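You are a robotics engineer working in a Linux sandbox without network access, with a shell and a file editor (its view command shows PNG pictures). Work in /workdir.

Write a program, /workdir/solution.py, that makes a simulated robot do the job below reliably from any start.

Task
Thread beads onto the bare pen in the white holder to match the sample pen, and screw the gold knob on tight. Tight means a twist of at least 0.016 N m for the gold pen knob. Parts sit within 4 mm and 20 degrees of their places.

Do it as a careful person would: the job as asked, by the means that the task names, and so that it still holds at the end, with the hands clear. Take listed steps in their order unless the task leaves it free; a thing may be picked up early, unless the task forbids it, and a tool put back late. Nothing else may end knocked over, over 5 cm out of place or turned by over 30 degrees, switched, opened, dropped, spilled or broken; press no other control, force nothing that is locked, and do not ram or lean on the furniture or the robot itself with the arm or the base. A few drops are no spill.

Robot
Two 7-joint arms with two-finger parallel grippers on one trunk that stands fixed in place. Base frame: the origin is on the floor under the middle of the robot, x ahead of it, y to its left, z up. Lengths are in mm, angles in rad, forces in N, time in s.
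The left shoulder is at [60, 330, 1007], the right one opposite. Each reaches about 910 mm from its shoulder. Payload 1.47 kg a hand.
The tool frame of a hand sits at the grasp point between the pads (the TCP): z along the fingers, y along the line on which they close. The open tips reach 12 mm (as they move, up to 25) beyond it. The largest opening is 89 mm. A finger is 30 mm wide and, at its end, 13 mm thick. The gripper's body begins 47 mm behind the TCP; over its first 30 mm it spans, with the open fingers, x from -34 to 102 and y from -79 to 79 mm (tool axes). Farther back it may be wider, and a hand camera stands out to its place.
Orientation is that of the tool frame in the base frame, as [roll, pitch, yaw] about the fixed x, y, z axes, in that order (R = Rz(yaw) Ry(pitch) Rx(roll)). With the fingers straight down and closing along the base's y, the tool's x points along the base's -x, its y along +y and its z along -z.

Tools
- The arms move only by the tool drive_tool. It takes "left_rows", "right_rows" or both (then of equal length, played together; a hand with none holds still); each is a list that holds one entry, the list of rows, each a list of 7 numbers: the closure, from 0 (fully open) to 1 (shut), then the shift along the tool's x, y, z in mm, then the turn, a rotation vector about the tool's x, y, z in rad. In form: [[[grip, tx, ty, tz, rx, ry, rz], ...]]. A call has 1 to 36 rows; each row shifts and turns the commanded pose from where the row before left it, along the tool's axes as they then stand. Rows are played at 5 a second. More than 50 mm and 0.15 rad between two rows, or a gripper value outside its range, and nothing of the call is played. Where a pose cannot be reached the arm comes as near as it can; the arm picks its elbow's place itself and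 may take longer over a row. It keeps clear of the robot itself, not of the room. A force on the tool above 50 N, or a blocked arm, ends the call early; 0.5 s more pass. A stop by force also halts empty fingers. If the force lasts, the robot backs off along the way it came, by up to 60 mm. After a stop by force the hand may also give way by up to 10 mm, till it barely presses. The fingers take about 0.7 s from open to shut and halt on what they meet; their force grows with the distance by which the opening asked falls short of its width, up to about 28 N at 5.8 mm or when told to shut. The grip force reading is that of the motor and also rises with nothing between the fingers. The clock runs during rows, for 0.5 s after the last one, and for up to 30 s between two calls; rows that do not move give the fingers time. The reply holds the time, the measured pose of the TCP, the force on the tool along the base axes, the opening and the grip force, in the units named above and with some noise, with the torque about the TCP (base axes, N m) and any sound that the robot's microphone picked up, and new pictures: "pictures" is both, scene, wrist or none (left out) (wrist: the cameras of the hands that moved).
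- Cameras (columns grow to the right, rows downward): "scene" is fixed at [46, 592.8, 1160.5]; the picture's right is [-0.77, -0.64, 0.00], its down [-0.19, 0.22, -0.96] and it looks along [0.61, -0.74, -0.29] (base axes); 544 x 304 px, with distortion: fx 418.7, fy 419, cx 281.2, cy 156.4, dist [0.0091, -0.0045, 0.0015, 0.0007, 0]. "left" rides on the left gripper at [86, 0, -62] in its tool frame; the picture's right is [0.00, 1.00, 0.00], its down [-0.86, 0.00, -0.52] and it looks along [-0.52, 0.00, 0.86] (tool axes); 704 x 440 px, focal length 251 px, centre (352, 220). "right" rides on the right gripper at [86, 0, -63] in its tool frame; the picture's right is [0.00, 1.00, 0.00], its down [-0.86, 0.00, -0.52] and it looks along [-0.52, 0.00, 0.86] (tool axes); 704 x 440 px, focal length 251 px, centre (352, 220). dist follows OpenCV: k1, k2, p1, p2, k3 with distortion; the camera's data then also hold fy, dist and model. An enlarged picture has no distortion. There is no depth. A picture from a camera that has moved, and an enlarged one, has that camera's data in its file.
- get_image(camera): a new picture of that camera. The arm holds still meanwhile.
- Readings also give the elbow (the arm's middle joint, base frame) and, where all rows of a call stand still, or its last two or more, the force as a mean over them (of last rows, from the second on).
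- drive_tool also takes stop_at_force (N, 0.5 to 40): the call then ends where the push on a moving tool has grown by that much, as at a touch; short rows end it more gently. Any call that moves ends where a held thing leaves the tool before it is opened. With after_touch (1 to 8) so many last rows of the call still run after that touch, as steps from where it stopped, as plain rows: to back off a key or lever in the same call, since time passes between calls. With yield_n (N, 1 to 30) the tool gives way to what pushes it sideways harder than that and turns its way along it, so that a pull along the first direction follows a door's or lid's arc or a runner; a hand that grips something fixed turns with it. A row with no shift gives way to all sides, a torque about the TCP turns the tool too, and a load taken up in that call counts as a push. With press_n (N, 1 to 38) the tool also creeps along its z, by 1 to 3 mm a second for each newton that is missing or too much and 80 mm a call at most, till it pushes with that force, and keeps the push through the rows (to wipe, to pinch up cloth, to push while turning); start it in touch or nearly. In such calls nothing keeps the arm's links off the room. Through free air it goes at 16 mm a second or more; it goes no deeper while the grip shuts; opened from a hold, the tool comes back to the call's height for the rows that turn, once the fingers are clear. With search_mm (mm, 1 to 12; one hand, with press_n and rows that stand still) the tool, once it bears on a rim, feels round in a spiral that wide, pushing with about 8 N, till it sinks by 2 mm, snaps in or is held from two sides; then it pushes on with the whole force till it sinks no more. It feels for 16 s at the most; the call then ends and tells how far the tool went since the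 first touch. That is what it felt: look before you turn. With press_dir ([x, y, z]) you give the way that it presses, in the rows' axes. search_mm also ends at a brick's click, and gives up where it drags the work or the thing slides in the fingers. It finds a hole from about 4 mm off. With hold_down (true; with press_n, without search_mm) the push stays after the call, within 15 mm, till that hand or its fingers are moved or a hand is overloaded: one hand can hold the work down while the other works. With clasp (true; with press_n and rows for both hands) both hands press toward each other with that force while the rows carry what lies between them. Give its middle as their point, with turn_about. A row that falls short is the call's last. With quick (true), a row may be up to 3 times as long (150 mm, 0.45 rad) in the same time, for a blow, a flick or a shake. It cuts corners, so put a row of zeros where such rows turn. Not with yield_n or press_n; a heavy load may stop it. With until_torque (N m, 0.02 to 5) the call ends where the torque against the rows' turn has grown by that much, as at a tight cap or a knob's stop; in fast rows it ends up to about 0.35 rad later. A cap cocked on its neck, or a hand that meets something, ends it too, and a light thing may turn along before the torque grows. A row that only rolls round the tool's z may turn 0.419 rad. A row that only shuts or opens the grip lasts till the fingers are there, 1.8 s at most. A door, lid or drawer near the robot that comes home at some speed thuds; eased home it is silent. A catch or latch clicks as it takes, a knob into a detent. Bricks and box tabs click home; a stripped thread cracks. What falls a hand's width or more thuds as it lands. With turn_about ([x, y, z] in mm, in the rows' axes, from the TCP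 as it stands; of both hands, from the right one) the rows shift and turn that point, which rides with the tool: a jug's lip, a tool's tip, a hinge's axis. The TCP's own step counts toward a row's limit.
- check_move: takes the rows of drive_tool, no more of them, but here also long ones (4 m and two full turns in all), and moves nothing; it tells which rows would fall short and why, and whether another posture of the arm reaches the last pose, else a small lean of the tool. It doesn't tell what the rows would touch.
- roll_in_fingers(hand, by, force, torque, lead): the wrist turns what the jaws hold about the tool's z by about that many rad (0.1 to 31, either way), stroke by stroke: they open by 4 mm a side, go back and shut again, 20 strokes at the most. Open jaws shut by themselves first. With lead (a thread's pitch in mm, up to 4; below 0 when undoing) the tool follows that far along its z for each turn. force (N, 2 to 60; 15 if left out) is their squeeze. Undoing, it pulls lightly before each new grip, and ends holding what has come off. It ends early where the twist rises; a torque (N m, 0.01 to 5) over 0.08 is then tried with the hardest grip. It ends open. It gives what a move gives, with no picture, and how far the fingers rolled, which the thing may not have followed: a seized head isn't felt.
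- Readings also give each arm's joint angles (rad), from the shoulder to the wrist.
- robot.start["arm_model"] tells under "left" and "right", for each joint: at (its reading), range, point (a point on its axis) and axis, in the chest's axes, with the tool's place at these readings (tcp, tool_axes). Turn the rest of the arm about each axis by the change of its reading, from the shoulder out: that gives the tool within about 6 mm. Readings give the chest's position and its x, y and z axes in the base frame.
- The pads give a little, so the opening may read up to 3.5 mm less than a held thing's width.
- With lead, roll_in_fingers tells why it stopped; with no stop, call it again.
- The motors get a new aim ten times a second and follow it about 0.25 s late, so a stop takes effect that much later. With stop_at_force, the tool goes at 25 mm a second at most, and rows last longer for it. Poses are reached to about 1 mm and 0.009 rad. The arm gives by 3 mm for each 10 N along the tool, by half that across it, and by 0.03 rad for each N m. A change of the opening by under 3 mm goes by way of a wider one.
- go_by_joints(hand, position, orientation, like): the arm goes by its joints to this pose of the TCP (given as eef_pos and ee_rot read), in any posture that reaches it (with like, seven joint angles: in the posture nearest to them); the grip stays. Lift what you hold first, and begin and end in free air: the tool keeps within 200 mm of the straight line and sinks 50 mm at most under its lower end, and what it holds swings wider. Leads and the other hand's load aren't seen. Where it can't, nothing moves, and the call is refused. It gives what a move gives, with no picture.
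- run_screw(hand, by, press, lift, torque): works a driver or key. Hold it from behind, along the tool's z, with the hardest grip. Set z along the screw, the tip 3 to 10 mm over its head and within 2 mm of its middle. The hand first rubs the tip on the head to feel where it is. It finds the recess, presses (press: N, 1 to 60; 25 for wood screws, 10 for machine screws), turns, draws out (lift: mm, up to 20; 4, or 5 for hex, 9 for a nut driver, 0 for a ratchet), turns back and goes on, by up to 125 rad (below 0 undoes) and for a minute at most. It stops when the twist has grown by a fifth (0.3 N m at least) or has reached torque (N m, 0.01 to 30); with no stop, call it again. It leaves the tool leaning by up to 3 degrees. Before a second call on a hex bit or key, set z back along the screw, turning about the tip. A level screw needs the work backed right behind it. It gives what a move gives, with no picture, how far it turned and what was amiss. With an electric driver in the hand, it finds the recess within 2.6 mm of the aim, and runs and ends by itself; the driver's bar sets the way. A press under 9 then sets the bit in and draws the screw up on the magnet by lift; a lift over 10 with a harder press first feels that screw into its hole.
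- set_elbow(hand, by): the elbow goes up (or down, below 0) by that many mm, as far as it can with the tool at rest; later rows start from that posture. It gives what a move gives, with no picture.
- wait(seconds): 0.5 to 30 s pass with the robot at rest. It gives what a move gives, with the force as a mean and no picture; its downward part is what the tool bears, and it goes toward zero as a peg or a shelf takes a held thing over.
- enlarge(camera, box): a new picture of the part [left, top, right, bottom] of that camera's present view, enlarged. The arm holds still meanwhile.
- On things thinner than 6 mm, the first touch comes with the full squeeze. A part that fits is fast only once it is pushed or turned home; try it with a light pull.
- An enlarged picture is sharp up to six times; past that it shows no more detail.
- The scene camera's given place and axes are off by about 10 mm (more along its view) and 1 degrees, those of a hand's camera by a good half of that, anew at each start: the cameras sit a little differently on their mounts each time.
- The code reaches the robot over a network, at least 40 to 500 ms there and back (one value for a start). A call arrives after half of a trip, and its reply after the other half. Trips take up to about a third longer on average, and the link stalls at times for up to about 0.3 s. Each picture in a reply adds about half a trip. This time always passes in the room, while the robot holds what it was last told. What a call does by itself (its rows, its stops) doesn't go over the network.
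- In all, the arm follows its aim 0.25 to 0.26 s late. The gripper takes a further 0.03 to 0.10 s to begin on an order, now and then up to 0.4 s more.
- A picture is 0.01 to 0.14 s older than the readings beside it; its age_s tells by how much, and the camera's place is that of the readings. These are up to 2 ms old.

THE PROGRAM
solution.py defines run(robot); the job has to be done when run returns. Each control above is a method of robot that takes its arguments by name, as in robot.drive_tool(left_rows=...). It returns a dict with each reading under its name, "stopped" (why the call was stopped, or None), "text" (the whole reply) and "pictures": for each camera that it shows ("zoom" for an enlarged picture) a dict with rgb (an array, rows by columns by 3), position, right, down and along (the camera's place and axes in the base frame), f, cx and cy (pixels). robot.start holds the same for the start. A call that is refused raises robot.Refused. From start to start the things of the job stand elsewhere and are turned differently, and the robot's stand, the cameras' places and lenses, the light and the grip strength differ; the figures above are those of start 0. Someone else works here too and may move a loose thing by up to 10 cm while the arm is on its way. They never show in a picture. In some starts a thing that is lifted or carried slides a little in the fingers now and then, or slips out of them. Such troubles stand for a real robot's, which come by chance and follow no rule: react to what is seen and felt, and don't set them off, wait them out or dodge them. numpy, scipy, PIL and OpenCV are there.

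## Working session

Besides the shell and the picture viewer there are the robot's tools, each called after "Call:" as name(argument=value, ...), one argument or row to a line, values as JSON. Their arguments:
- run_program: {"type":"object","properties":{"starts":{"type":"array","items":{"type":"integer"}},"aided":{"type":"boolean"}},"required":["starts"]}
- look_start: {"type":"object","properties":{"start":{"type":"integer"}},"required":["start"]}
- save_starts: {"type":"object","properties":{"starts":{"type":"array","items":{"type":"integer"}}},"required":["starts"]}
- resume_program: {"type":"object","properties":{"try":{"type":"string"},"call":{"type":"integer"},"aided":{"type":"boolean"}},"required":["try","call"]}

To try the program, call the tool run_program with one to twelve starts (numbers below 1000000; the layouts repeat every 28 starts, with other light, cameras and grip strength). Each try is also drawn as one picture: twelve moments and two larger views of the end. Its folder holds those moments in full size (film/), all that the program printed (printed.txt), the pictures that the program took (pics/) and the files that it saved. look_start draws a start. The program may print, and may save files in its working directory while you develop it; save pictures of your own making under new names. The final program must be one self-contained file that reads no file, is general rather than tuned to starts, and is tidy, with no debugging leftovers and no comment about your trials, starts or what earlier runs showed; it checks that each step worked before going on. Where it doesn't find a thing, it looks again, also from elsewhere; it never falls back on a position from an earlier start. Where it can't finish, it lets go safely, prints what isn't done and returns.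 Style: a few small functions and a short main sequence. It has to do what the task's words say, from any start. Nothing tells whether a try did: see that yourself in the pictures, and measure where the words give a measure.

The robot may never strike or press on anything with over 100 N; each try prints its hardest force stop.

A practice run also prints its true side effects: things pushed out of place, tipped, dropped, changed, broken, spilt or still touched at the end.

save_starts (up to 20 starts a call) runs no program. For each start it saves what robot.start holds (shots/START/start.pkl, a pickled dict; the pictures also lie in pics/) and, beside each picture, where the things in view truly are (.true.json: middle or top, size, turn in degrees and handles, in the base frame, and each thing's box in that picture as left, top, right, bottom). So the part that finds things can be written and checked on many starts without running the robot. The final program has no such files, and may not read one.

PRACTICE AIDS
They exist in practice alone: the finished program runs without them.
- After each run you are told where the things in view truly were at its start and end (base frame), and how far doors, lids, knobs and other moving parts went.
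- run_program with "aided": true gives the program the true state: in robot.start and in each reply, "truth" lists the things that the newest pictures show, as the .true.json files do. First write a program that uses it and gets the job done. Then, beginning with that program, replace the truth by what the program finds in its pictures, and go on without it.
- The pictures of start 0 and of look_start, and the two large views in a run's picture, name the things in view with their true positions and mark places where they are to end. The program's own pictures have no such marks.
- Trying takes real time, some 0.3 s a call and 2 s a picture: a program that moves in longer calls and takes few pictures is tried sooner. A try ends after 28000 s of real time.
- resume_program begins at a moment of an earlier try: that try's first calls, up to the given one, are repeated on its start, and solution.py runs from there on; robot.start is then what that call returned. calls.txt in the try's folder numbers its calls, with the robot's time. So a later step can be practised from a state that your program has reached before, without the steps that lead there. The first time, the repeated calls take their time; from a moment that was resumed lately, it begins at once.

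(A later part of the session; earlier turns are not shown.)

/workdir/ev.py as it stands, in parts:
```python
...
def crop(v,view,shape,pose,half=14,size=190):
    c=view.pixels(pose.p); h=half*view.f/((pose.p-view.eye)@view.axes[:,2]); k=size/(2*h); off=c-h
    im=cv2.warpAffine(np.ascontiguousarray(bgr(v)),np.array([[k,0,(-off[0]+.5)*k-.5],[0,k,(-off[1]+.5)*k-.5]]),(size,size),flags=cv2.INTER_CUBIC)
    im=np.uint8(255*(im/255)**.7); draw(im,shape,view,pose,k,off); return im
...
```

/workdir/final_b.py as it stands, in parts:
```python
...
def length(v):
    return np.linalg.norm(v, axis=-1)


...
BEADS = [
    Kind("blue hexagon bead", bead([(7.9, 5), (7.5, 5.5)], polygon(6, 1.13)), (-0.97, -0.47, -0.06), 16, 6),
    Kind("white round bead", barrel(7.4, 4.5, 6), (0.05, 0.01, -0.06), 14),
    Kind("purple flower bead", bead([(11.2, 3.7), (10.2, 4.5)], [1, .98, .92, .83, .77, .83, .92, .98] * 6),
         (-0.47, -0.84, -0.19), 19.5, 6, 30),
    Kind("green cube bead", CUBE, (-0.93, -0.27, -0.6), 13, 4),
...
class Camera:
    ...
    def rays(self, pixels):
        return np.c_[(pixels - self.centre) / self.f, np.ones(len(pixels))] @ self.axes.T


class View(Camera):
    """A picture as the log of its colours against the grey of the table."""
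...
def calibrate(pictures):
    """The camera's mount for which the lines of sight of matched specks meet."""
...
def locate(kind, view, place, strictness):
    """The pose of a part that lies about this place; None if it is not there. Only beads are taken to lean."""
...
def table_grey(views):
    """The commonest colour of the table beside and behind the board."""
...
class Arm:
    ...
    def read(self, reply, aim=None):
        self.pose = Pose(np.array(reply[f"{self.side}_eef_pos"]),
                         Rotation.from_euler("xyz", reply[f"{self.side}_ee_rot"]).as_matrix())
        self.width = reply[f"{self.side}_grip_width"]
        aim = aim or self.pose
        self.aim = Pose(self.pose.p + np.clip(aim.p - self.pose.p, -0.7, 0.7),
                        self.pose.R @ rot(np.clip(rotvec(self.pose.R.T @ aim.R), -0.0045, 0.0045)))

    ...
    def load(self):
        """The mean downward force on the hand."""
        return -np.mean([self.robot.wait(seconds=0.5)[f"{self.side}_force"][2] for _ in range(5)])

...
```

Call:
run_program(
  starts=[236,237,238,239,240,241,242,243,244,245,246,247],
)

```text
start 236: the program ran to its end; ended at 645 s after 416 calls; force stops 0; side effects: none; picture: runs/048_start236/film.png
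truly, at the start (base frame, mm): bare pen stand middle [615.0, -85.0, 844.0], turned 130.0 degrees; blue hexagon bead middle [577.0, -4.0, 763.0], turned 141.0 degrees; white round bead middle [759.0, 16.0, 764.0], turned -135.0 degrees; purple flower bead middle [569.0, 168.0, 754.0], turned -164.0 degrees; green cube bead middle [650.0, 72.0, 764.0], turned -144.0 degrees; red barrel bead middle [648.0, 28.0, 764.0], turned 145.0 degrees; yellow star bead middle [568.0, -203.0, 762.0], turned 96.0 degrees; pink round bead middle [696.0, 201.0, 757.0], turned -170.0 degrees; gold pen knob middle [731.0, -101.0, 766.0], turned 14.0 degrees; black round bead middle [601.0, 38.0, 765.0], turned -67.0 degrees; finished sample pen middle [712.0, -195.0, 849.0], turned -90.0 degrees; cream bead board middle [660.0, -65.0, 754.0], turned -90.0 degrees; orange cube bead middle [662.0, -12.0, 764.0], turned 25.0 degrees
truly, at the end (base frame, mm): bare pen stand middle [616.0, -84.0, 844.0], turned 129.0 degrees; blue hexagon bead middle [617.0, -84.0, 847.0], turned 102.0 degrees; white round bead middle [617.0, -83.0, 859.0], turned -158.0 degrees; purple flower bead middle [616.0, -83.0, 869.0], turned 171.0 degrees; green cube bead middle [616.0, -84.0, 880.0], turned -128.0 degrees; red barrel bead middle [616.0, -83.0, 893.0], turned 124.0 degrees; yellow star bead middle [618.0, -84.0, 904.0], turned 101.0 degrees; pink round bead middle [616.0, -84.0, 915.0], turned 168.0 degrees; gold pen knob middle [616.0, -84.0, 932.0], turned 7.0 degrees
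truly, parts that move: top left drawer slides from 0 (shut) to 360 (open) mm: 0 at the start, 0 to 0 on the way, 0 at the end; middle left drawer slides from 0 (shut) to 360 (open) mm: 0 at the start, 0 to 0 on the way, 0 at the end

start 237: the program ran to its end; ended at 649 s after 393 calls; force stops 0; side effects: none; picture: runs/048_start237/film.png
truly, at the start (base frame, mm): bare pen stand middle [576.0, -164.0, 844.0], turned -93.0 degrees; blue hexagon bead middle [500.0, 41.0, 763.0], turned -92.0 degrees; white round bead middle [617.0, -73.0, 764.0], turned 91.0 degrees; purple flower bead middle [595.0, 30.0, 762.0], turned 45.0 degrees; green cube bead middle [568.0, 82.0, 756.0], turned 172.0 degrees; red barrel bead middle [649.0, -106.0, 764.0], turned -127.0 degrees; yellow star bead middle [450.0, -249.0, 760.0], turned 89.0 degrees; pink round bead middle [483.0, 113.0, 757.0], turned 48.0 degrees; gold pen knob middle [648.0, -141.0, 766.0], turned 179.0 degrees; finished sample pen middle [607.0, -259.0, 849.0], turned -93.0 degrees; cream bead board middle [561.0, -127.0, 754.0], turned -93.0 degrees; black round bead middle [507.0, -21.0, 765.0], turned -70.0 degrees; orange cube bead middle [566.0, -74.0, 764.0], turned 22.0 degrees
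truly, at the end (base frame, mm): bare pen stand middle [577.0, -159.0, 844.0], turned -96.0 degrees; blue hexagon bead middle [577.0, -159.0, 847.0], turned -136.0 degrees; white round bead middle [577.0, -158.0, 859.0], turned 100.0 degrees; purple flower bead middle [577.0, -159.0, 869.0], turned 49.0 degrees; green cube bead middle [577.0, -159.0, 880.0], turned 105.0 degrees; red barrel bead middle [577.0, -159.0, 893.0], turned -172.0 degrees; yellow star bead middle [577.0, -158.0, 904.0], turned -164.0 degrees; pink round bead middle [576.0, -159.0, 915.0], turned 7.0 degrees; gold pen knob middle [577.0, -159.0, 932.0], turned -152.0 degrees; finished sample pen middle [608.0, -259.0, 849.0], turned -93.0 degrees
truly, parts that move: top left drawer slides from 0 (shut) to 360 (open) mm: 0 at the start, 0 to 0 on the way, 0 at the end

start 238: the program ran to its end; ended at 627 s after 419 calls; force stops 0; side effects: none; picture: runs/048_start238/film.png
truly, at the start (base frame, mm): bare pen stand middle [607.0, 34.0, 844.0], turned -93.0 degrees; blue hexagon bead middle [533.0, 60.0, 763.0], turned 137.0 degrees; white round bead middle [646.0, 88.0, 764.0], turned 82.0 degrees; purple flower bead middle [527.0, 289.0, 754.0], turned -132.0 degrees; green cube bead middle [501.0, 208.0, 756.0], turned 156.0 degrees; red barrel bead middle [669.0, 24.0, 764.0], turned 129.0 degrees; yellow star bead middle [516.0, 46.0, 762.0], turned 135.0 degrees; pink round bead middle [694.0, 277.0, 757.0], turned -134.0 degrees; gold pen knob middle [587.0, -102.0, 766.0], turned -126.0 degrees; finished sample pen middle [653.0, -79.0, 849.0], turned -93.0 degrees; black round bead middle [556.0, 160.0, 765.0], turned -70.0 degrees; orange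 cube bead middle [614.0, 107.0, 764.0], turned 22.0 degrees; cream bead board middle [609.0, 54.0, 754.0], turned -93.0 degrees
truly, at the end (base frame, mm): bare pen stand middle [622.0, 37.0, 844.0], turned -110.0 degrees; blue hexagon bead middle [622.0, 37.0, 847.0], turned 112.0 degrees; white round bead middle [622.0, 37.0, 859.0], turned 12.0 degrees; purple flower bead middle [622.0, 38.0, 869.0], turned 166.0 degrees; green cube bead middle [622.0, 37.0, 880.0], turned 145.0 degrees; red barrel bead middle [622.0, 37.0, 893.0], turned -141.0 degrees; yellow star bead middle [623.0, 38.0, 904.0], turned 139.0 degrees; pink round bead middle [622.0, 37.0, 915.0], turned -157.0 degrees; gold pen knob middle [622.0, 37.0, 932.0], turned -92.0 degrees
truly, parts that move: top left drawer slides from 0 (shut) to 360 (open) mm: 0 at the start, 0 to 0 on the way, 0 at the end

start 239: the program ran to its end; ended at 663 s after 449 calls; force stops 0; side effects: none; picture: runs/048_start239/film.png
truly, at the start (base frame, mm): bare pen stand middle [609.0, -311.0, 836.0], turned 53.0 degrees; blue hexagon bead middle [642.0, -89.0, 763.0], turned -105.0 degrees; white round bead middle [508.0, -184.0, 757.0], turned 25.0 degrees; purple flower bead middle [658.0, 134.0, 754.0], turned 82.0 degrees; green cube bead middle [611.0, 99.0, 764.0], turned 128.0 degrees; red barrel bead middle [634.0, 41.0, 764.0], turned 98.0 degrees; yellow star bead middle [603.0, -138.0, 762.0], turned 97.0 degrees; pink round bead middle [522.0, 76.0, 765.0], turned -138.0 degrees; gold pen knob middle [489.0, 7.0, 759.0], turned 101.0 degrees; black round bead middle [557.0, 36.0, 765.0], turned -67.0 degrees; orange cube bead middle [617.0, -15.0, 764.0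], turned 25.0 degrees; cream bead board middle [615.0, -67.0, 754.0], turned -90.0 degrees; finished sample pen middle [667.0, -197.0, 849.0], turned -90.0 degrees
truly, at the end (base frame, mm): bare pen stand middle [611.0, -308.0, 836.0], turned 50.0 degrees; blue hexagon bead middle [611.0, -308.0, 839.0], turned -168.0 degrees; white round bead middle [611.0, -309.0, 851.0], turned -121.0 degrees; purple flower bead middle [610.0, -308.0, 861.0], turned 36.0 degrees; green cube bead middle [610.0, -308.0, 872.0], turned 95.0 degrees; red barrel bead middle [610.0, -308.0, 885.0], turned 50.0 degrees; yellow star bead middle [611.0, -308.0, 896.0], turned 78.0 degrees; pink round bead middle [610.0, -308.0, 907.0], turned -167.0 degrees; gold pen knob middle [611.0, -308.0, 924.0], turned 85.0 degrees
truly, parts that move: top left drawer slides from 0 (shut) to 360 (open) mm: 0 at the start, 0 to 0 on the way, 0 at the end

start 240: the program ran to its end; ended at 676 s after 444 calls; force stops 0; side effects: none; picture: runs/048_start240/film.png
truly, at the start (base frame, mm): bare pen stand middle [681.0, 61.0, 844.0], turned 23.0 degrees; blue hexagon bead middle [565.0, 145.0, 763.0], turned -36.0 degrees; white round bead middle [520.0, 11.0, 764.0], turned 71.0 degrees; purple flower bead middle [676.0, 333.0, 754.0], turned 110.0 degrees; green cube bead middle [517.0, 294.0, 756.0], turned 64.0 degrees; red barrel bead middle [644.0, 174.0, 764.0], turned 156.0 degrees; yellow star bead middle [510.0, -27.0, 762.0], turned -174.0 degrees; pink round bead middle [560.0, 306.0, 757.0], turned -82.0 degrees; gold pen knob middle [543.0, 46.0, 766.0], turned -65.0 degrees; black round bead middle [551.0, 188.0, 765.0], turned -67.0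 degrees; orange cube bead middle [612.0, 138.0, 764.0], turned 25.0 degrees; cream bead board middle [610.0, 85.0, 754.0], turned -90.0 degrees; finished sample pen middle [662.0, -45.0, 849.0], turned -90.0 degrees
truly, at the end (base frame, mm): bare pen stand middle [689.0, 68.0, 844.0], turned 14.0 degrees; blue hexagon bead middle [689.0, 68.0, 847.0], turned -62.0 degrees; white round bead middle [689.0, 68.0, 859.0], turned -6.0 degrees; purple flower bead middle [689.0, 68.0, 869.0], turned 48.0 degrees; green cube bead middle [689.0, 68.0, 880.0], turned 57.0 degrees; red barrel bead middle [689.0, 68.0, 893.0], turned 130.0 degrees; yellow star bead middle [689.0, 69.0, 904.0], turned -179.0 degrees; pink round bead middle [689.0, 68.0, 915.0], turned -129.0 degrees; gold pen knob middle [689.0, 68.0, 932.0], turned -67.0 degrees
truly, parts that move: top left drawer slides from 0 (shut) to 360 (open) mm: 0 at the start, 0 to 0 on the way, 0 at the end; middle left drawer slides from 0 (shut) to 360 (open) mm: 0 at the start, 0 to 0 on the way, 0 at the end

start 241: the program ran to its end; ended at 1052 s after 570 calls; force stops 0; side effects: none; picture: runs/048_start241/film.png
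truly, at the start (base frame, mm): bare pen stand middle [751.0, -88.0, 844.0], turned -55.0 degrees; blue hexagon bead middle [631.0, -66.0, 763.0], turned -3.0 degrees; white round bead middle [625.0, -211.0, 764.0], turned 97.0 degrees; purple flower bead middle [628.0, 151.0, 754.0], turned -53.0 degrees; green cube bead middle [591.0, 92.0, 756.0], turned -98.0 degrees; red barrel bead middle [670.0, -9.0, 764.0], turned -19.0 degrees; yellow star bead middle [597.0, -67.0, 754.0], turned -55.0 degrees; pink round bead middle [694.0, 200.0, 757.0], turned 99.0 degrees; gold pen knob middle [602.0, 5.0, 759.0], turned -28.0 degrees; black round bead middle [651.0, 38.0, 765.0], turned -67.0 degrees; orange cube bead middle [712.0, -12.0, 764.0], turned 25.0 degrees; cream bead board middle [710.0, -65.0, 754.0], turned -90.0 degrees
truly, at the end (base frame, mm): bare pen stand middle [758.0, -78.0, 844.0], turned -68.0 degrees; blue hexagon bead middle [758.0, -78.0, 847.0], turned -27.0 degrees; white round bead middle [759.0, -78.0, 859.0], turned 76.0 degrees; purple flower bead middle [759.0, -78.0, 869.0], turned 1.0 degrees; green cube bead middle [758.0, -78.0, 880.0], turned -88.0 degrees; red barrel bead middle [758.0, -78.0, 893.0], turned -33.0 degrees; yellow star bead middle [757.0, -79.0, 904.0], turned -76.0 degrees; pink round bead middle [758.0, -78.0, 915.0], turned 124.0 degrees; gold pen knob middle [758.0, -78.0, 932.0], turned -27.0 degrees
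truly, parts that move: top left drawer slides from 0 (shut) to 360 (open) mm: 0 at the start, 0 to 0 on the way, 0 at the end; middle left drawer slides from 0 (shut) to 360 (open) mm: 0 at the start, 0 to 0 on the way, 0 at the end

start 242: the program ran to its end; ended at 704 s after 474 calls; force stops 0; side effects: none; picture: runs/048_start242/film.png
truly, at the start (base frame, mm): bare pen stand middle [675.0, -104.0, 844.0], turned 111.0 degrees; blue hexagon bead middle [701.0, 79.0, 763.0], turned 53.0 degrees; white round bead middle [754.0, -20.0, 756.0], turned 85.0 degrees; purple flower bead middle [587.0, 137.0, 754.0], turned -30.0 degrees; green cube bead middle [507.0, 158.0, 756.0], turned -72.0 degrees; red barrel bead middle [620.0, 30.0, 764.0], turned 155.0 degrees; yellow star bead middle [541.0, -136.0, 762.0], turned 144.0 degrees; pink round bead middle [650.0, 217.0, 757.0], turned 167.0 degrees; gold pen knob middle [558.0, -229.0, 766.0], turned -12.0 degrees; black round bead middle [555.0, 33.0, 765.0], turned -66.0 degrees; orange cube bead middle [616.0, -16.0, 764.0], turned 26.0 degrees; finished sample pen middle [670.0, -197.0, 849.0], turned -89.0 degrees; cream bead board middle [615.0, -68.0, 754.0], turned -89.0 degrees
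truly, at the end (base frame, mm): bare pen stand middle [676.0, -103.0, 844.0], turned 109.0 degrees; blue hexagon bead middle [676.0, -104.0, 847.0], turned 54.0 degrees; white round bead middle [676.0, -103.0, 859.0], turned 84.0 degrees; purple flower bead middle [676.0, -103.0, 869.0], turned -68.0 degrees; green cube bead middle [676.0, -104.0, 880.0], turned -44.0 degrees; red barrel bead middle [676.0, -103.0, 893.0], turned 141.0 degrees; yellow star bead middle [677.0, -102.0, 904.0], turned 136.0 degrees; pink round bead middle [676.0, -103.0, 915.0], turned 147.0 degrees; gold pen knob middle [676.0, -103.0, 932.0], turned 11.0 degrees
truly, parts that move: top left drawer slides from 0 (shut) to 360 (open) mm: 0 at the start, 0 to 0 on the way, 0 at the end; middle left drawer slides from 0 (shut) to 360 (open) mm: 0 at the start, 0 to 0 on the way, 0 at the end

start 243: the program ran to its end; ended at 872 s after 525 calls; force stops 0; side effects: none; picture: runs/048_start243/film.png
truly, at the start (base frame, mm): bare pen stand middle [792.0, 24.0, 844.0], turned -80.0 degrees; blue hexagon bead middle [692.0, 174.0, 763.0], turned -77.0 degrees; white round bead middle [619.0, 68.0, 764.0], turned 111.0 degrees; purple flower bead middle [732.0, 247.0, 754.0], turned 114.0 degrees; green cube bead middle [620.0, 188.0, 764.0], turned -126.0 degrees; red barrel bead middle [688.0, -61.0, 764.0], turned 120.0 degrees; yellow star bead middle [640.0, -74.0, 762.0], turned -50.0 degrees; pink round bead middle [778.0, 334.0, 757.0], turned -84.0 degrees; gold pen knob middle [692.0, -107.0, 766.0], turned -72.0 degrees
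truly, at the end (base frame, mm): bare pen stand middle [784.0, 39.0, 844.0], turned -91.0 degrees; blue hexagon bead middle [784.0, 40.0, 847.0], turned -71.0 degrees; white round bead middle [784.0, 40.0, 859.0], turned 80.0 degrees; purple flower bead middle [783.0, 40.0, 869.0], turned 125.0 degrees; green cube bead middle [784.0, 40.0, 880.0], turned -161.0 degrees; red barrel bead middle [784.0, 40.0, 893.0], turned 119.0 degrees; yellow star bead middle [782.0, 40.0, 904.0], turned -72.0 degrees; pink round bead middle [784.0, 40.0, 915.0], turned -112.0 degrees; gold pen knob middle [784.0, 39.0, 932.0], turned -67.0 degrees
truly, parts that move: top left drawer slides from 0 (shut) to 360 (open) mm: 0 at the start, 0 to 0 on the way, 0 at the end

start 244: the program ran to its end; ended at 808 s after 508 calls; force stops 0; side effects: none; picture: runs/048_start244/film.png
truly, at the start (base frame, mm): bare pen stand middle [726.0, -91.0, 844.0], turned -87.0 degrees; blue hexagon bead middle [720.0, -194.0, 763.0], turned -129.0 degrees; white round bead middle [616.0, -76.0, 756.0], turned -134.0 degrees; purple flower bead middle [719.0, 180.0, 754.0], turned 104.0 degrees; green cube bead middle [673.0, 154.0, 756.0], turned -11.0 degrees; red barrel bead middle [791.0, -62.0, 764.0], turned -95.0 degrees; yellow star bead middle [634.0, -173.0, 762.0], turned 24.0 degrees; pink round bead middle [760.0, 179.0, 757.0], turned 167.0 degrees; gold pen knob middle [660.0, -110.0, 766.0], turned -84.0 degrees; black round bead middle [661.0, 29.0, 765.0], turned -64.0 degrees
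truly, at the end (base frame, mm): bare pen stand middle [725.0, -90.0, 844.0], turned -89.0 degrees; blue hexagon bead middle [724.0, -89.0, 847.0], turned -124.0 degrees; white round bead middle [724.0, -90.0, 859.0], turned 75.0 degrees; purple flower bead middle [725.0, -90.0, 869.0], turned 58.0 degrees; green cube bead middle [724.0, -89.0, 880.0], turned -39.0 degrees; red barrel bead middle [724.0, -90.0, 893.0], turned -46.0 degrees; yellow star bead middle [725.0, -91.0, 904.0], turned 20.0 degrees; pink round bead middle [725.0, -90.0, 915.0], turned 158.0 degrees; gold pen knob middle [725.0, -90.0, 932.0], turned -151.0 degrees
truly, parts that move: top left drawer slides from 0 (shut) to 360 (open) mm: 0 at the start, 0 to 0 on the way, 0 at the end

start 245: the program ran to its end; ended at 1875 s after 1260 calls; force stops 0; side effects: none; picture: runs/048_start245/film.png
truly, at the start (base frame, mm): bare pen stand middle [813.0, 21.0, 844.0], turned 158.0 degrees; blue hexagon bead middle [637.0, -31.0, 763.0], turned 85.0 degrees; white round bead middle [661.0, -163.0, 756.0], turned -173.0 degrees; purple flower bead middle [603.0, 238.0, 754.0], turned 153.0 degrees; green cube bead middle [715.0, 267.0, 756.0], turned 92.0 degrees; red barrel bead middle [698.0, 15.0, 764.0], turned -105.0 degrees; yellow star bead middle [600.0, 20.0, 754.0], turned 49.0 degrees; pink round bead middle [763.0, 184.0, 765.0], turned -152.0 degrees; gold pen knob middle [638.0, 15.0, 766.0], turned -106.0 degrees; black round bead middle [651.0, 138.0, 765.0], turned -67.0 degrees; orange cube bead middle [712.0, 88.0, 764.0], turned 25.0 degrees; cream bead board middle [710.0, 35.0, 754.0], turned -90.0 degrees
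truly, at the end (base frame, mm): bare pen stand middle [812.0, 32.0, 844.0], turned 153.0 degrees; blue hexagon bead middle [812.0, 33.0, 847.0], turned 119.0 degrees; white round bead middle [812.0, 32.0, 859.0], turned 128.0 degrees; purple flower bead middle [812.0, 33.0, 869.0], turned -176.0 degrees; green cube bead middle [813.0, 33.0, 880.0], turned 123.0 degrees; red barrel bead middle [813.0, 33.0, 893.0], turned -62.0 degrees; yellow star bead middle [813.0, 32.0, 904.0], turned -32.0 degrees; pink round bead middle [814.0, 32.0, 915.0], turned -126.0 degrees; gold pen knob middle [814.0, 32.0, 932.0], turned -57.0 degrees
truly, parts that move: top left drawer slides from 0 (shut) to 360 (open) mm: 0 at the start, 0 to 0 on the way, 0 at the end; middle left drawer slides from 0 (shut) to 360 (open) mm: 0 at the start, 0 to 0 on the way, 0 at the end

start 246: the program ran to its end; ended at 856 s after 492 calls; force stops 0; side effects: none; picture: runs/048_start246/film.png
truly, at the start (base frame, mm): bare pen stand middle [771.0, -37.0, 844.0], turned -131.0 degrees; blue hexagon bead middle [622.0, 123.0, 763.0], turned 38.0 degrees; white round bead middle [619.0, -82.0, 764.0], turned 72.0 degrees; purple flower bead middle [592.0, 133.0, 754.0], turned 32.0 degrees; green cube bead middle [653.0, 194.0, 756.0], turned -52.0 degrees; red barrel bead middle [690.0, -60.0, 764.0], turned 120.0 degrees; yellow star bead middle [584.0, 20.0, 754.0], turned 72.0 degrees; pink round bead middle [635.0, 230.0, 757.0], turned 16.0 degrees; gold pen knob middle [661.0, -244.0, 759.0], turned -124.0 degrees; black round bead middle [651.0, 88.0, 765.0], turned -67.0 degrees; orange cube bead middle [712.0, 38.0, 764.0], turned 25.0 degrees
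truly, at the end (base frame, mm): bare pen stand middle [774.0, -38.0, 844.0], turned -136.0 degrees; blue hexagon bead middle [774.0, -38.0, 847.0], turned 45.0 degrees; white round bead middle [774.0, -37.0, 859.0], turned 50.0 degrees; purple flower bead middle [774.0, -37.0, 869.0], turned 27.0 degrees; green cube bead middle [774.0, -37.0, 880.0], turned -81.0 degrees; red barrel bead middle [774.0, -37.0, 893.0], turned 114.0 degrees; yellow star bead middle [775.0, -37.0, 904.0], turned 86.0 degrees; pink round bead middle [774.0, -37.0, 915.0], turned -23.0 degrees; gold pen knob middle [774.0, -38.0, 932.0], turned -109.0 degrees
truly, parts that move: top left drawer slides from 0 (shut) to 360 (open) mm: 0 at the start, 0 to 0 on the way, 0 at the end

start 247: the program ran to its end; ended at 598 s after 408 calls; force stops 0; side effects: none; picture: runs/048_start247/film.png
truly, at the start (base frame, mm): bare pen stand middle [622.0, -3.0, 844.0], turned -12.0 degrees; blue hexagon bead middle [537.0, 21.0, 763.0], turned 159.0 degrees; white round bead middle [436.0, -8.0, 756.0], turned -92.0 degrees; purple flower bead middle [516.0, 205.0, 762.0], turned -84.0 degrees; green cube bead middle [458.0, 249.0, 756.0], turned 160.0 degrees; red barrel bead middle [490.0, -16.0, 764.0], turned -118.0 degrees; yellow star bead middle [500.0, -173.0, 754.0], turned -56.0 degrees; pink round bead middle [581.0, 275.0, 757.0], turned -20.0 degrees; gold pen knob middle [673.0, 65.0, 766.0], turned -155.0 degrees; finished sample pen middle [618.0, -93.0, 849.0], turned -93.0 degrees; black round bead middle [519.0, 145.0, 765.0], turned -70.0 degrees; cream bead board middle [573.0, 40.0, 754.0], turned -93.0 degrees; orange cube bead middle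 [577.0, 92.0, 764.0], turned 22.0 degrees
truly, at the end (base frame, mm): bare pen stand middle [620.0, -2.0, 844.0], turned -17.0 degrees; blue hexagon bead middle [620.0, -2.0, 847.0], turned -177.0 degrees; white round bead middle [621.0, -1.0, 859.0], turned -142.0 degrees; purple flower bead middle [620.0, -2.0, 869.0], turned -122.0 degrees; green cube bead middle [620.0, -1.0, 880.0], turned 144.0 degrees; red barrel bead middle [620.0, -1.0, 893.0], turned -126.0 degrees; yellow star bead middle [619.0, -2.0, 904.0], turned -53.0 degrees; pink round bead middle [620.0, -1.0, 915.0], turned -55.0 degrees; gold pen knob middle [620.0, -2.0, 932.0], turned -138.0 degrees
truly, parts that move: top left drawer slides from 0 (shut) to 360 (open) mm: 0 at the start, 0 to 0 on the way, 0 at the end; middle left drawer slides from 0 (shut) to 360 (open) mm: 0 at the start, 0 to 0 on the way, 0 at the end
```

```bash
cd /workdir && cat runs/048_*/printed.txt; python3 - <<'EOF'
import glob
from PIL import Image
for r in sorted(glob.glob('runs/048_*')):
    calls=[l.split() for l in open(r+'/calls.txt') if l[0].isdigit()]
    s=''.join({'drive_tool':'d','go_by_joints':'g','wait':'w','enlarge':'e'}.get(c[-1],'?') for c in calls)
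    import re
    sv=[calls[m.start()][1] for m in re.finditer(r'(gwe){3,}',s)]
    print(r[5:], len(calls), 'survey halves at', sv)
    if r.endswith('245'): 
        for i in range(0,len(s),150): print('   ',i,calls[i][1],s[i:i+150])
EOF
```

```text
048_start236 416 survey halves at ['9.2', '38.1']
048_start237 393 survey halves at ['10.4', '39.2']
048_start238 419 survey halves at ['9.4', '36.2']
048_start239 449 survey halves at ['9.2', '36.1', '157.1', '180.7']
048_start240 444 survey halves at ['8.8', '36.4']
048_start241 570 survey halves at ['9.6', '41.6', '222.7', '251.3']
048_start242 474 survey halves at ['8.8', '35.5', '266.0', '290.0']
048_start243 525 survey halves at ['7.1', '34.5']
048_start244 508 survey halves at ['9.3', '37.5']
048_start245 1257 survey halves at ['8.9', '37.8', '178.4', '205.7', '278.8', '303.0', '364.2', '389.5', '492.4', '515.7', '594.1', '619.5', '780.4', '805.7', '879.3', '902.3', '963.4', '988.3']
    0 3.2 gwgwegwegwegwegwegwgwegwegwegwegwegwdedgwdedgwgwdeddddgwdedededddddgwdedgwdedgwdedddgwdedgwdeddddgwddgwdedgwegwegwegwegwegwgwegwegwegwegwegwdedgwdedgw
    150 241.4 dedgwdedgwdedgwdedgwdedgwgwegwdedgwegwegwegwgwegwdedgwegwegwegwdedgwdedgwdedgwdedgwdedgwgwdedgwdedgwdedgwegwegwegwegwegwgwegwegwegwegwegwdedgwdedgwded
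    300 429.1 gwdedgwdedgwdedgwdedgwdedgwdedgwdedgwgwegwddgwgwddgwegwegwegwgwegwdedgwegwegwegwdedgwdedgwdedgwdedgwdedgwdedgwdedgwdedgwdedgwdedgwgwegwegwegwegwegwgwe
    450 624.5 gwegwegwegwegwdedgwdedgwdedgwdedgwdedgwdedgwdedgwdedgwdedgwdedgwdedgwdedgwdeddddgwgwdedededgwgwdddddgwdedgwgwegwegwegwegwegwgwegwegwegwegwegwdedgwdedg
    600 838.8 wdedgwdedgwdedgwdedgwdedgwgwegwdedgwegwegwegwgwegwdedgwegwegwegwdedgwdedgwdedgwdedgwdedgwgwdedgwdedgwdedgwegwegwegwegwegwgwegwegwegwegwegwdedgwdedgwde
    750 1024.0 dgwdedgwdedgwdedgwdedgwdedgwdedgwdedgwdedgwdedgwdeddddddedededddddgwdedgwdedgwgwdeddddgwdedededddddgwdedgwdedgwdedddddgwdedededddddgwdedgwdedgwdeddddg
    900 1252.9 wdedededddddgwdedgwdedgwdeddddgwddddddgwdedgwdeddddgwdedededddddgwdedgwdedgwdeddddgwdedededddddgwdedgwdedgwdeddddgwdedededwwwwwdddddddgwddededdddededd
    1050 1488.4 ddededdddededdddededdddededdddededdddededdddededdddededdddededdddededdddededdddededdddededdddededdddededdddededdddededdddededdddededdddededdddededddde
    1200 1785.2 deddddededdddededdddededdddededdddededdddededdddededdddgw
048_start246 492 survey halves at ['9.2', '38.9']
048_start247 408 survey halves at ['8.1', '35.6']
```

View /workdir/runs/048_start245/film.png

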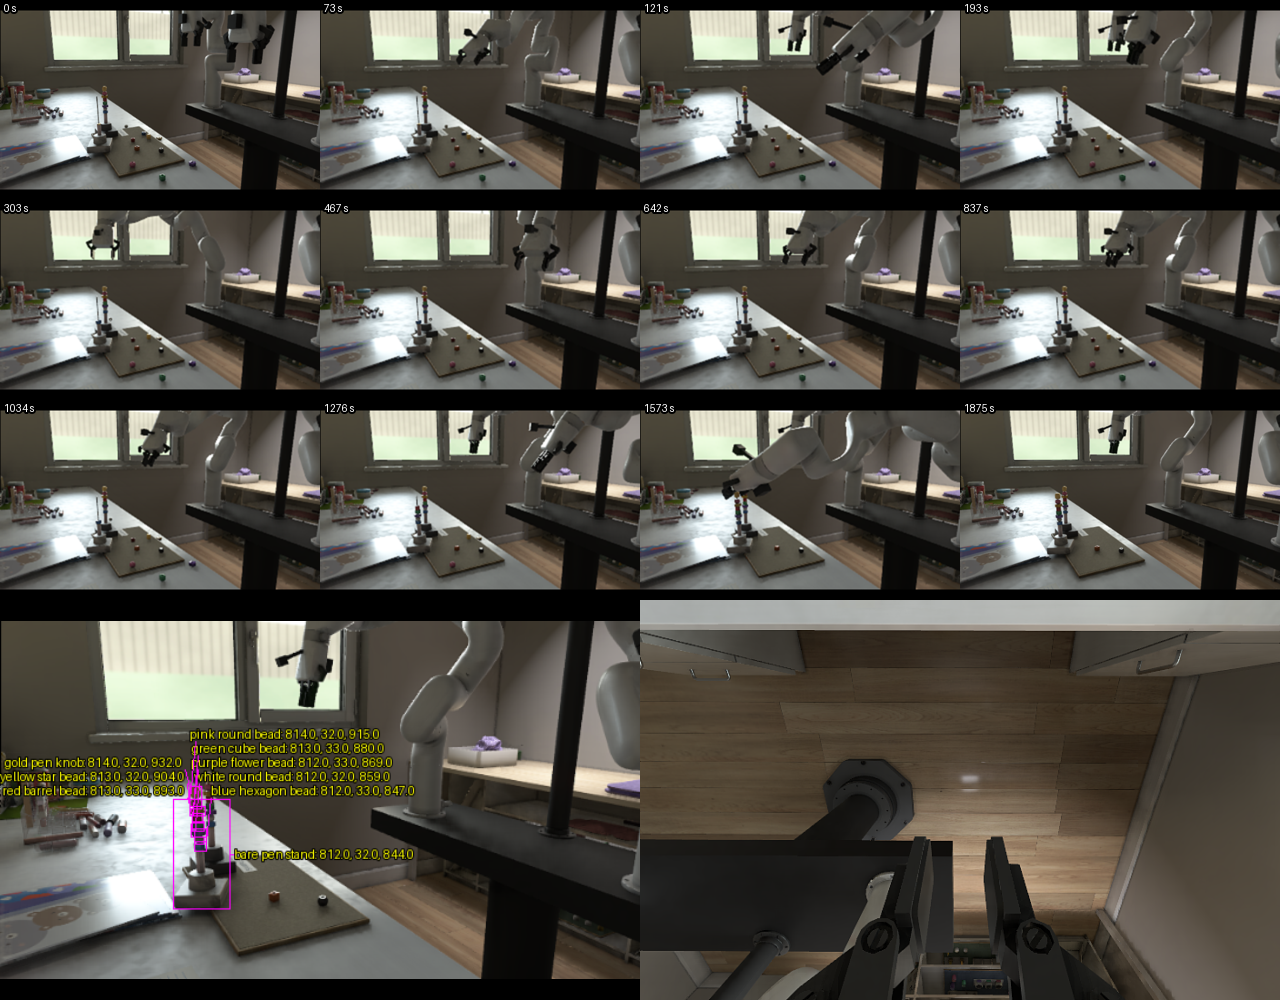

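```bash
cd /workdir && python3 - <<'EOF'
import glob, json
from PIL import Image, ImageDraw
import numpy as np
d='runs/048_start245/pics/'
fs=sorted(glob.glob(d+'*_zoom.png'), key=lambda f:int(f.split('/')[-1].split('_')[0]))
print(len(fs), open(fs[20].replace('.png','.json')).read()[:600])
sel=[]
for f in fs:
    j=json.load(open(f.replace('.png','.json')))
    n=int(f.split('/')[-1].split('_')[0])
    if j['f']>1400 and 80<n<900: sel.append((n,f))
print(len(sel))
m=Image.new('RGB',(1600,1300))
for i,(n,f) in enumerate(sel[:130]):
    im=Image.open(f).convert('RGB'); w,h=im.size
    c=im.crop((w//2-200,h//2-160,w//2+200,h//2+160)).resize((160,128)); ImageDraw.Draw(c).text((2,2),str(n),fill=(255,0,0)); m.paste(c,(i%10*160,i//10*128))
m.save('pics/m1.png')
EOF
```

```text
284 {"position": [665.5, -167.0, 939.2], "right": [-0.8732, -0.4873, -0.0043], "down": [-0.472, 0.8479, -0.2413], "along": [0.1211, -0.2087, -0.9704], "f": 1511.2, "cx": 318.9, "cy": -228.3, "age_s": 0.113}
88
```

View /workdir/pics/m1.png

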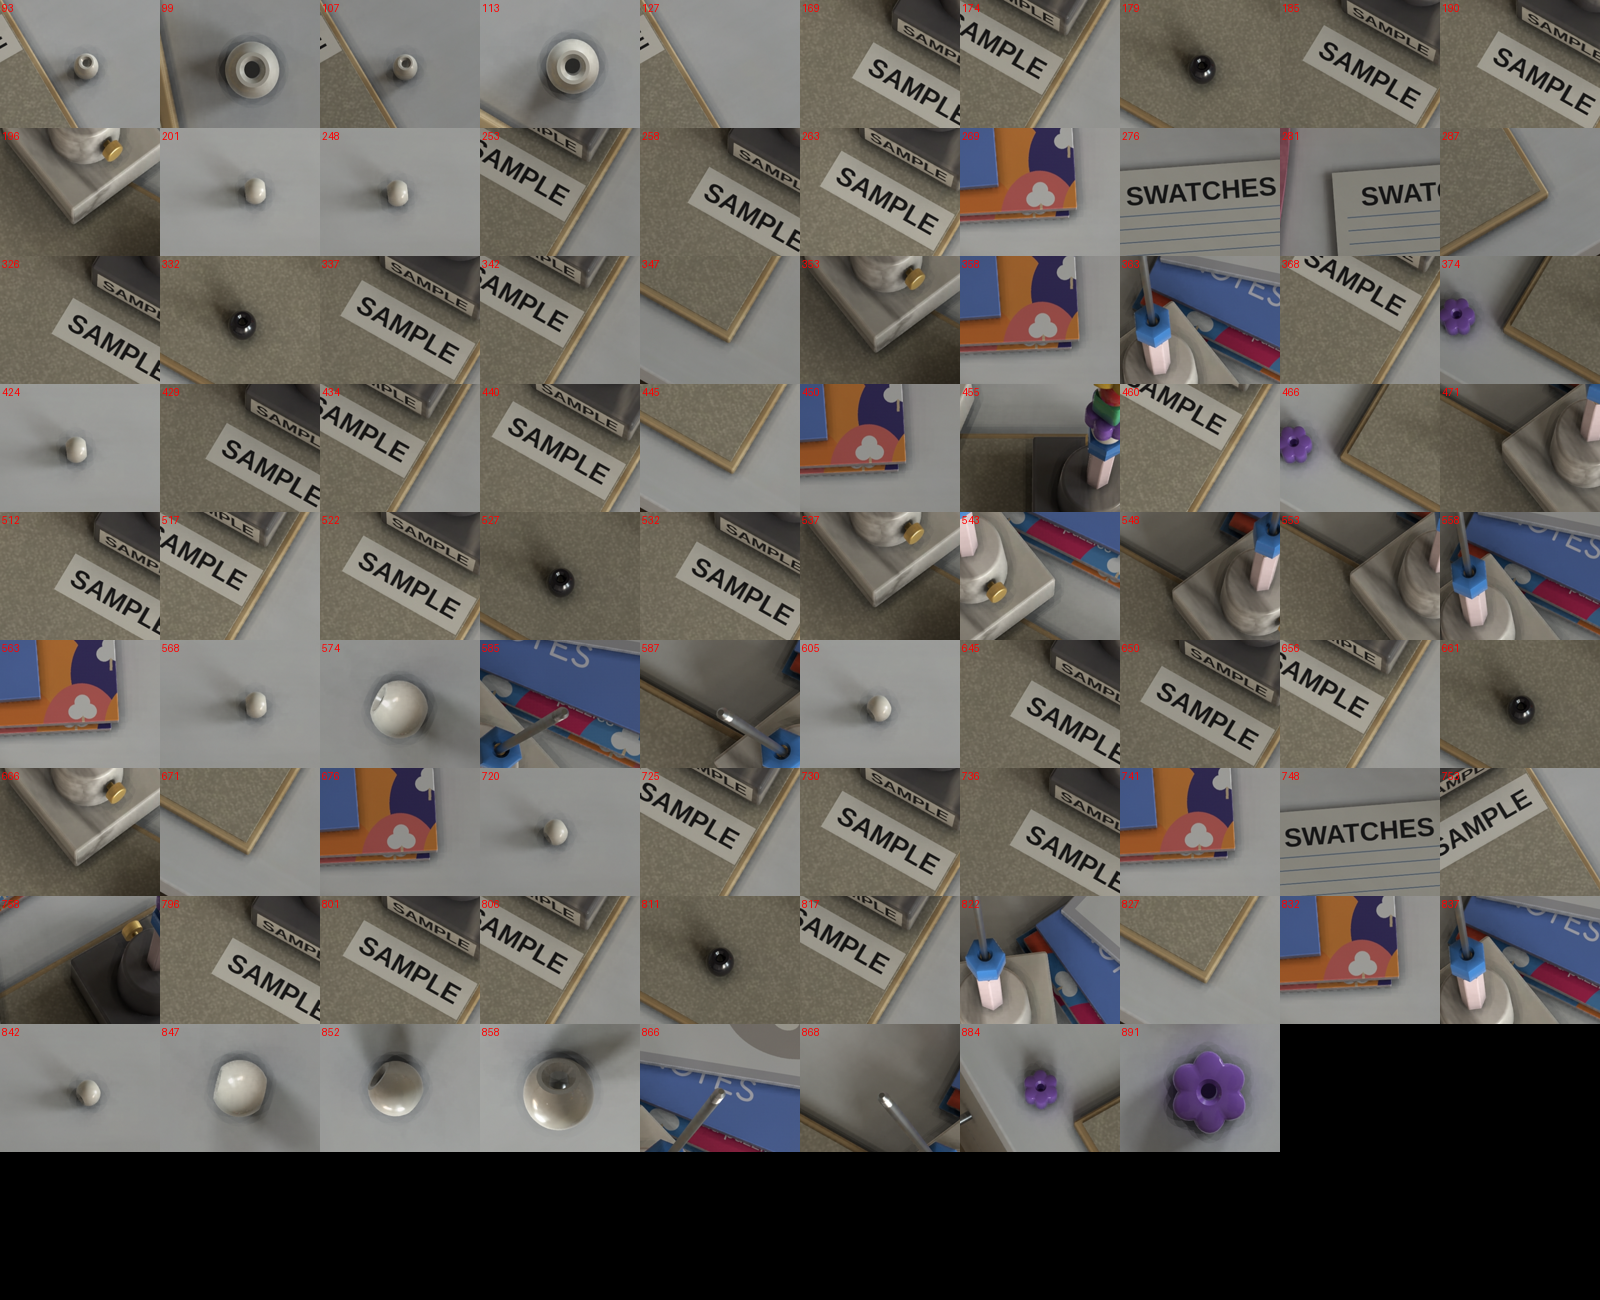

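```bash
cd /workdir && cat rl.py | head -40; cat > t51.py <<'EOF'
import glob, json, sys, numpy as np
from PIL import Image
src=''.join(open(f).read() for f in sorted(glob.glob('src/*.py')))
N=[]
exec(src); note=lambda *a: N.append(a)
d='runs/048_start245/pics/'
def pic(n):
    f=d+f'{n:03d}_zoom'; j=json.load(open(f+'.json')); j['rgb']=np.array(Image.open(f+'.png').convert('RGB')); return j
ns=sorted(int(f.split('/')[-1].split('_')[0]) for f in glob.glob(d+'*_zoom.png'))
cal={}
for side,k in (('l',ns[:5]),('r',ns[5:10])):
    ps=[pic(n) for n in k]; m=calibrate(ps); cal[side]=(m,table_grey([View(p,m) for p in ps]))
print(cal)
W=BEADS[1]
for n in ns:
    if not 90<n<860: continue
    p=pic(n)
    if p['f']<1400: continue
    h,w=p['rgb'].shape[:2]
    v=View(p,*cal['r']); r=v.rays(np.array([[w/2,h/2]]))[0]; place=v.eye+r*(759-v.eye[2])/r[2]
    side='r' if place[1]<60 else 'l'
    v=View(p,*cal[side]); r=v.rays(np.array([[w/2,h/2]]))[0]; place=v.eye+r*(759-v.eye[2])/r[2]
    locate(W,v,place,1); print(n,place.round(),np.round(N[-1][2:],2), int(length(v.eye-place)))
EOF
python3 t51.py
```

```text
from ev import *
KINDS={k.name:k for k in BEADS+[KNOB]}
def unplain(x):
    if isinstance(x,dict) and 'png' in x:
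        rgb=cv2.imdecode(x['png'],1); a=x['axes']
        v=View(dict(rgb=rgb,position=x['eye'],right=a[:,0],down=a[:,1],along=a[:,2],f=x['f'],cx=x['centre'][0]+.5,cy=x['centre'][1]+.5),grey=x['grey']); v.rgb=rgb; v.n=x["n"]; v.grey=x["grey"]; return v
    if isinstance(x,tuple) and len(x)==3 and x[0]=='pose': return Pose(x[1],x[2])
    if isinstance(x,str): return KINDS.get(x,x)
    if isinstance(x,list): return [unplain(y) for y in x]
    return x
def entries(run,name):
    for n,a,r,t in pickle.load(open(f'{run}/log.pkl','rb')):
        if n==name: yield unplain(a),unplain(r),t
def vcrop(v,shape,pose,half=14,size=190,g=.55):
    c=v.pixels(pose.p); h=half*v.f/((pose.p-v.eye)@v.axes[:,2]); k=size/(2*h); off=c-h
    im=cv2.warpAffine(np.ascontiguousarray(v.rgb[...,::-1]),np.array([[k,0,(-off[0]+.5)*k-.5],[0,k,(-off[1]+.5)*k-.5]]),(size,size),flags=cv2.INTER_CUBIC)
    im=np.uint8(255*(im/255)**g)
    if shape is not None: draw(im,shape,v,pose,k,off)
    return im
if __name__=='__main__':
    ims=[];L=[]
    for run in sys.argv[2:]:
        if 'f' in sys.argv[1]:
            for (k,v,g),r,t in entries(run,'follow'): ims.append(vcrop(v,k.shape,r,15,200)); L.append(v.n)
        if 'r' in sys.argv[1]:
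            for (vs,pen),r,t in entries(run,'rod_tip'):
                for v in vs: ims.append(vcrop(v,ROD_END,Pose(r if r is not None else pen.at(TIP_Z),pen.R),9,200)); L.append(v.n)
        if 'l' in sys.argv[1]:
            for (k,v,p,*_),r,t in entries(run,"locate"): ims.append(vcrop(v,k.shape if r else None,r or Pose(p),18,200)); L.append(v.n)
    mont(ims,7,labels=L)
{'l': (array([-3.14984421, -1.17838659,  4.95767006, -0.1290588 , -2.87481195,
        2.03775021]), array([4.91337  , 4.91488  , 4.8931885], dtype=float32)), 'r': (array([-0.31391999, -1.22512284,  5.23255694, -0.3593445 ,  0.10881059,
       -0.32850458]), array([5.0036383, 5.003509 , 4.979456 ], dtype=float32))}
93 [ 661. -164.  759.] [7.41 0.94 3.38] 394
99 [ 663. -165.  759.] [8.44 0.87 3.97] 174
107 [ 661. -165.  759.] [7.39 0.92 3.37] 394
113 [ 660. -163.  759.] [8.34 0.88 3.94] 175
127 [ 662. -163.  759.] [2.3  0.79 0.3 ] 394
169 [705. -66. 759.] [3.85 0.84 1.25] 395
174 [ 705. -125.  759.] [3.22 0.87 1.24] 394
179 [653. 147. 759.] [6.36 0.49 3.21] 396
185 [705. -87. 759.] [3.98 0.85 1.28] 396
190 [704. -77. 759.] [3.95 0.8  1.36] 395
196 [787.   9. 759.] [2.18 0.99 0.83] 396
201 [ 691. -284.  759.] [3.52 0.97 2.16] 394
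248 [ 693. -294.  759.] [3.43 0.97 2.1 ] 394
253 [ 704. -124.  759.] [3.22 0.88 1.19] 395
258 [705. -69. 759.] [3.89 0.83 1.26] 393
263 [704. -89. 759.] [4.23 0.76 1.34] 394
269 [ 874. -125.  759.] [3.3  0.87 1.48] 394
276 [919. 276. 759.] [5.25 0.89 1.95] 394
281 [919. 323. 759.] [3.87 0.85 1.76] 395
287 [ 617. -128.  759.] [2.86 0.61 0.99] 394
326 [705. -66. 759.] [3.78 0.86 1.2 ] 394
332 [653. 147. 759.] [6.18 0.52 2.95] 395
337 [705. -88. 759.] [4.25 0.72 1.4 ] 393
342 [ 704. -125.  759.] [3.23 0.86 1.23] 394
347 [ 617. -130.  759.] [2.75 0.44 0.7 ] 393
353 [787.  10. 759.] [2.2  0.98 0.83] 395
358 [ 876. -123.  759.] [3.   0.8  1.48] 394
363 [863.  25. 759.] [4.24 0.33 1.96] 395
368 [ 683. -110.  759.] [1.6  0.93 0.21] 394
374 [617. 208. 759.] [3.39 0.8  1.17] 394
424 [ 693. -295.  759.] [3.55 0.97 2.19] 395
429 [706. -71. 759.] [3.87 0.84 1.28] 395
434 [ 704. -124.  759.] [3.2  0.87 1.16] 395
440 [704. -95. 759.] [5.47 0.82 1.48] 395
445 [ 618. -126.  759.] [2.86 0.45 0.78] 394
450 [ 872. -131.  759.] [3.48 0.67 1.07] 395
455 [800. -64. 759.] [3.62 0.72 1.37] 395
460 [ 684. -123.  759.] [2.44 0.89 0.85] 396
466 [618. 206. 759.] [3.43 0.84 1.16] 395
471 [804.  60. 759.] [2.82 0.97 1.5 ] 394
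512 [704. -65. 759.] [3.83 0.86 1.24] 395
517 [ 705. -125.  759.] [3.18 0.89 1.17] 395
522 [704. -88. 759.] [4.27 0.73 1.39] 395
527 [655. 147. 759.] [6.24 0.48 3.07] 395
532 [703. -79. 759.] [3.96 0.82 1.37] 395
537 [786.   9. 759.] [2.37 0.99 0.9 ] 394
543 [837. -11. 759.] [2.24 1.   0.73] 394
548 [814.  66. 759.] [1.97 0.92 0.81] 394
553 [801.  70. 759.] [2.77 0.99 1.45] 395
558 [861.  22. 759.] [4.39 0.32 2.03] 395
563 [ 874. -123.  759.] [3.29 0.64 1.41] 394
568 [ 692. -283.  759.] [2.   0.89 0.61] 395
574 [ 690. -295.  759.] [4.44 0.96 3.19] 153
585 [869.  -9. 759.] [4.35 0.41 1.83] 344
587 [817.  93. 759.] [3.24 0.89 0.73] 342
605 [ 694. -292.  759.] [4.6  0.96 2.97] 394
645 [705. -67. 759.] [3.86 0.85 1.29] 395
650 [706. -88. 759.] [4.75 0.73 1.88] 396
656 [ 704. -124.  759.] [3.19 0.88 1.25] 395
661 [654. 146. 759.] [6.24 0.49 3.08] 395
666 [787.  11. 759.] [2.18 0.99 0.83] 395
671 [ 618. -130.  759.] [2.87 0.52 1.11] 394
676 [ 875. -124.  759.] [3.3  0.85 1.47] 394
720 [ 691. -294.  759.] [3.91 0.97 2.7 ] 395
725 [ 702. -118.  759.] [3.6  0.87 1.15] 393
730 [704. -88. 759.] [4.78 0.76 1.88] 394
736 [706. -67. 759.] [3.87 0.84 1.26] 395
741 [ 875. -126.  759.] [3.32 0.84 1.48] 396
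748 [920. 275. 759.] [5.26 0.88 1.92] 395
753 [ 682. -116.  759.] [1.53 0.96 0.11] 394
758 [800. -74. 759.] [2.83 0.68 1.14] 393
796 [705. -66. 759.] [3.83 0.85 1.24] 394
801 [704. -87. 759.] [4.03 0.86 1.43] 395
806 [ 705. -125.  759.] [3.23 0.88 1.2 ] 395
811 [652. 145. 759.] [6.14 0.48 2.99] 395
817 [ 704. -123.  759.] [3.07 0.85 1.07] 394
822 [856.  45. 759.] [3.24 0.97 0.85] 395
827 [ 619. -131.  759.] [2.8  0.5  0.97] 394
832 [ 874. -124.  759.] [3.31 0.87 1.52] 394
837 [861.  21. 759.] [4.27 0.33 1.94] 394
842 [ 695. -286.  759.] [3.9  0.97 2.66] 395
847 [ 692. -293.  759.] [3.15 0.97 2.35] 156
852 [ 693. -290.  759.] [4.41 0.95 2.79] 160
858 [ 689. -287.  759.] [3.39 0.92 1.69] 124
```

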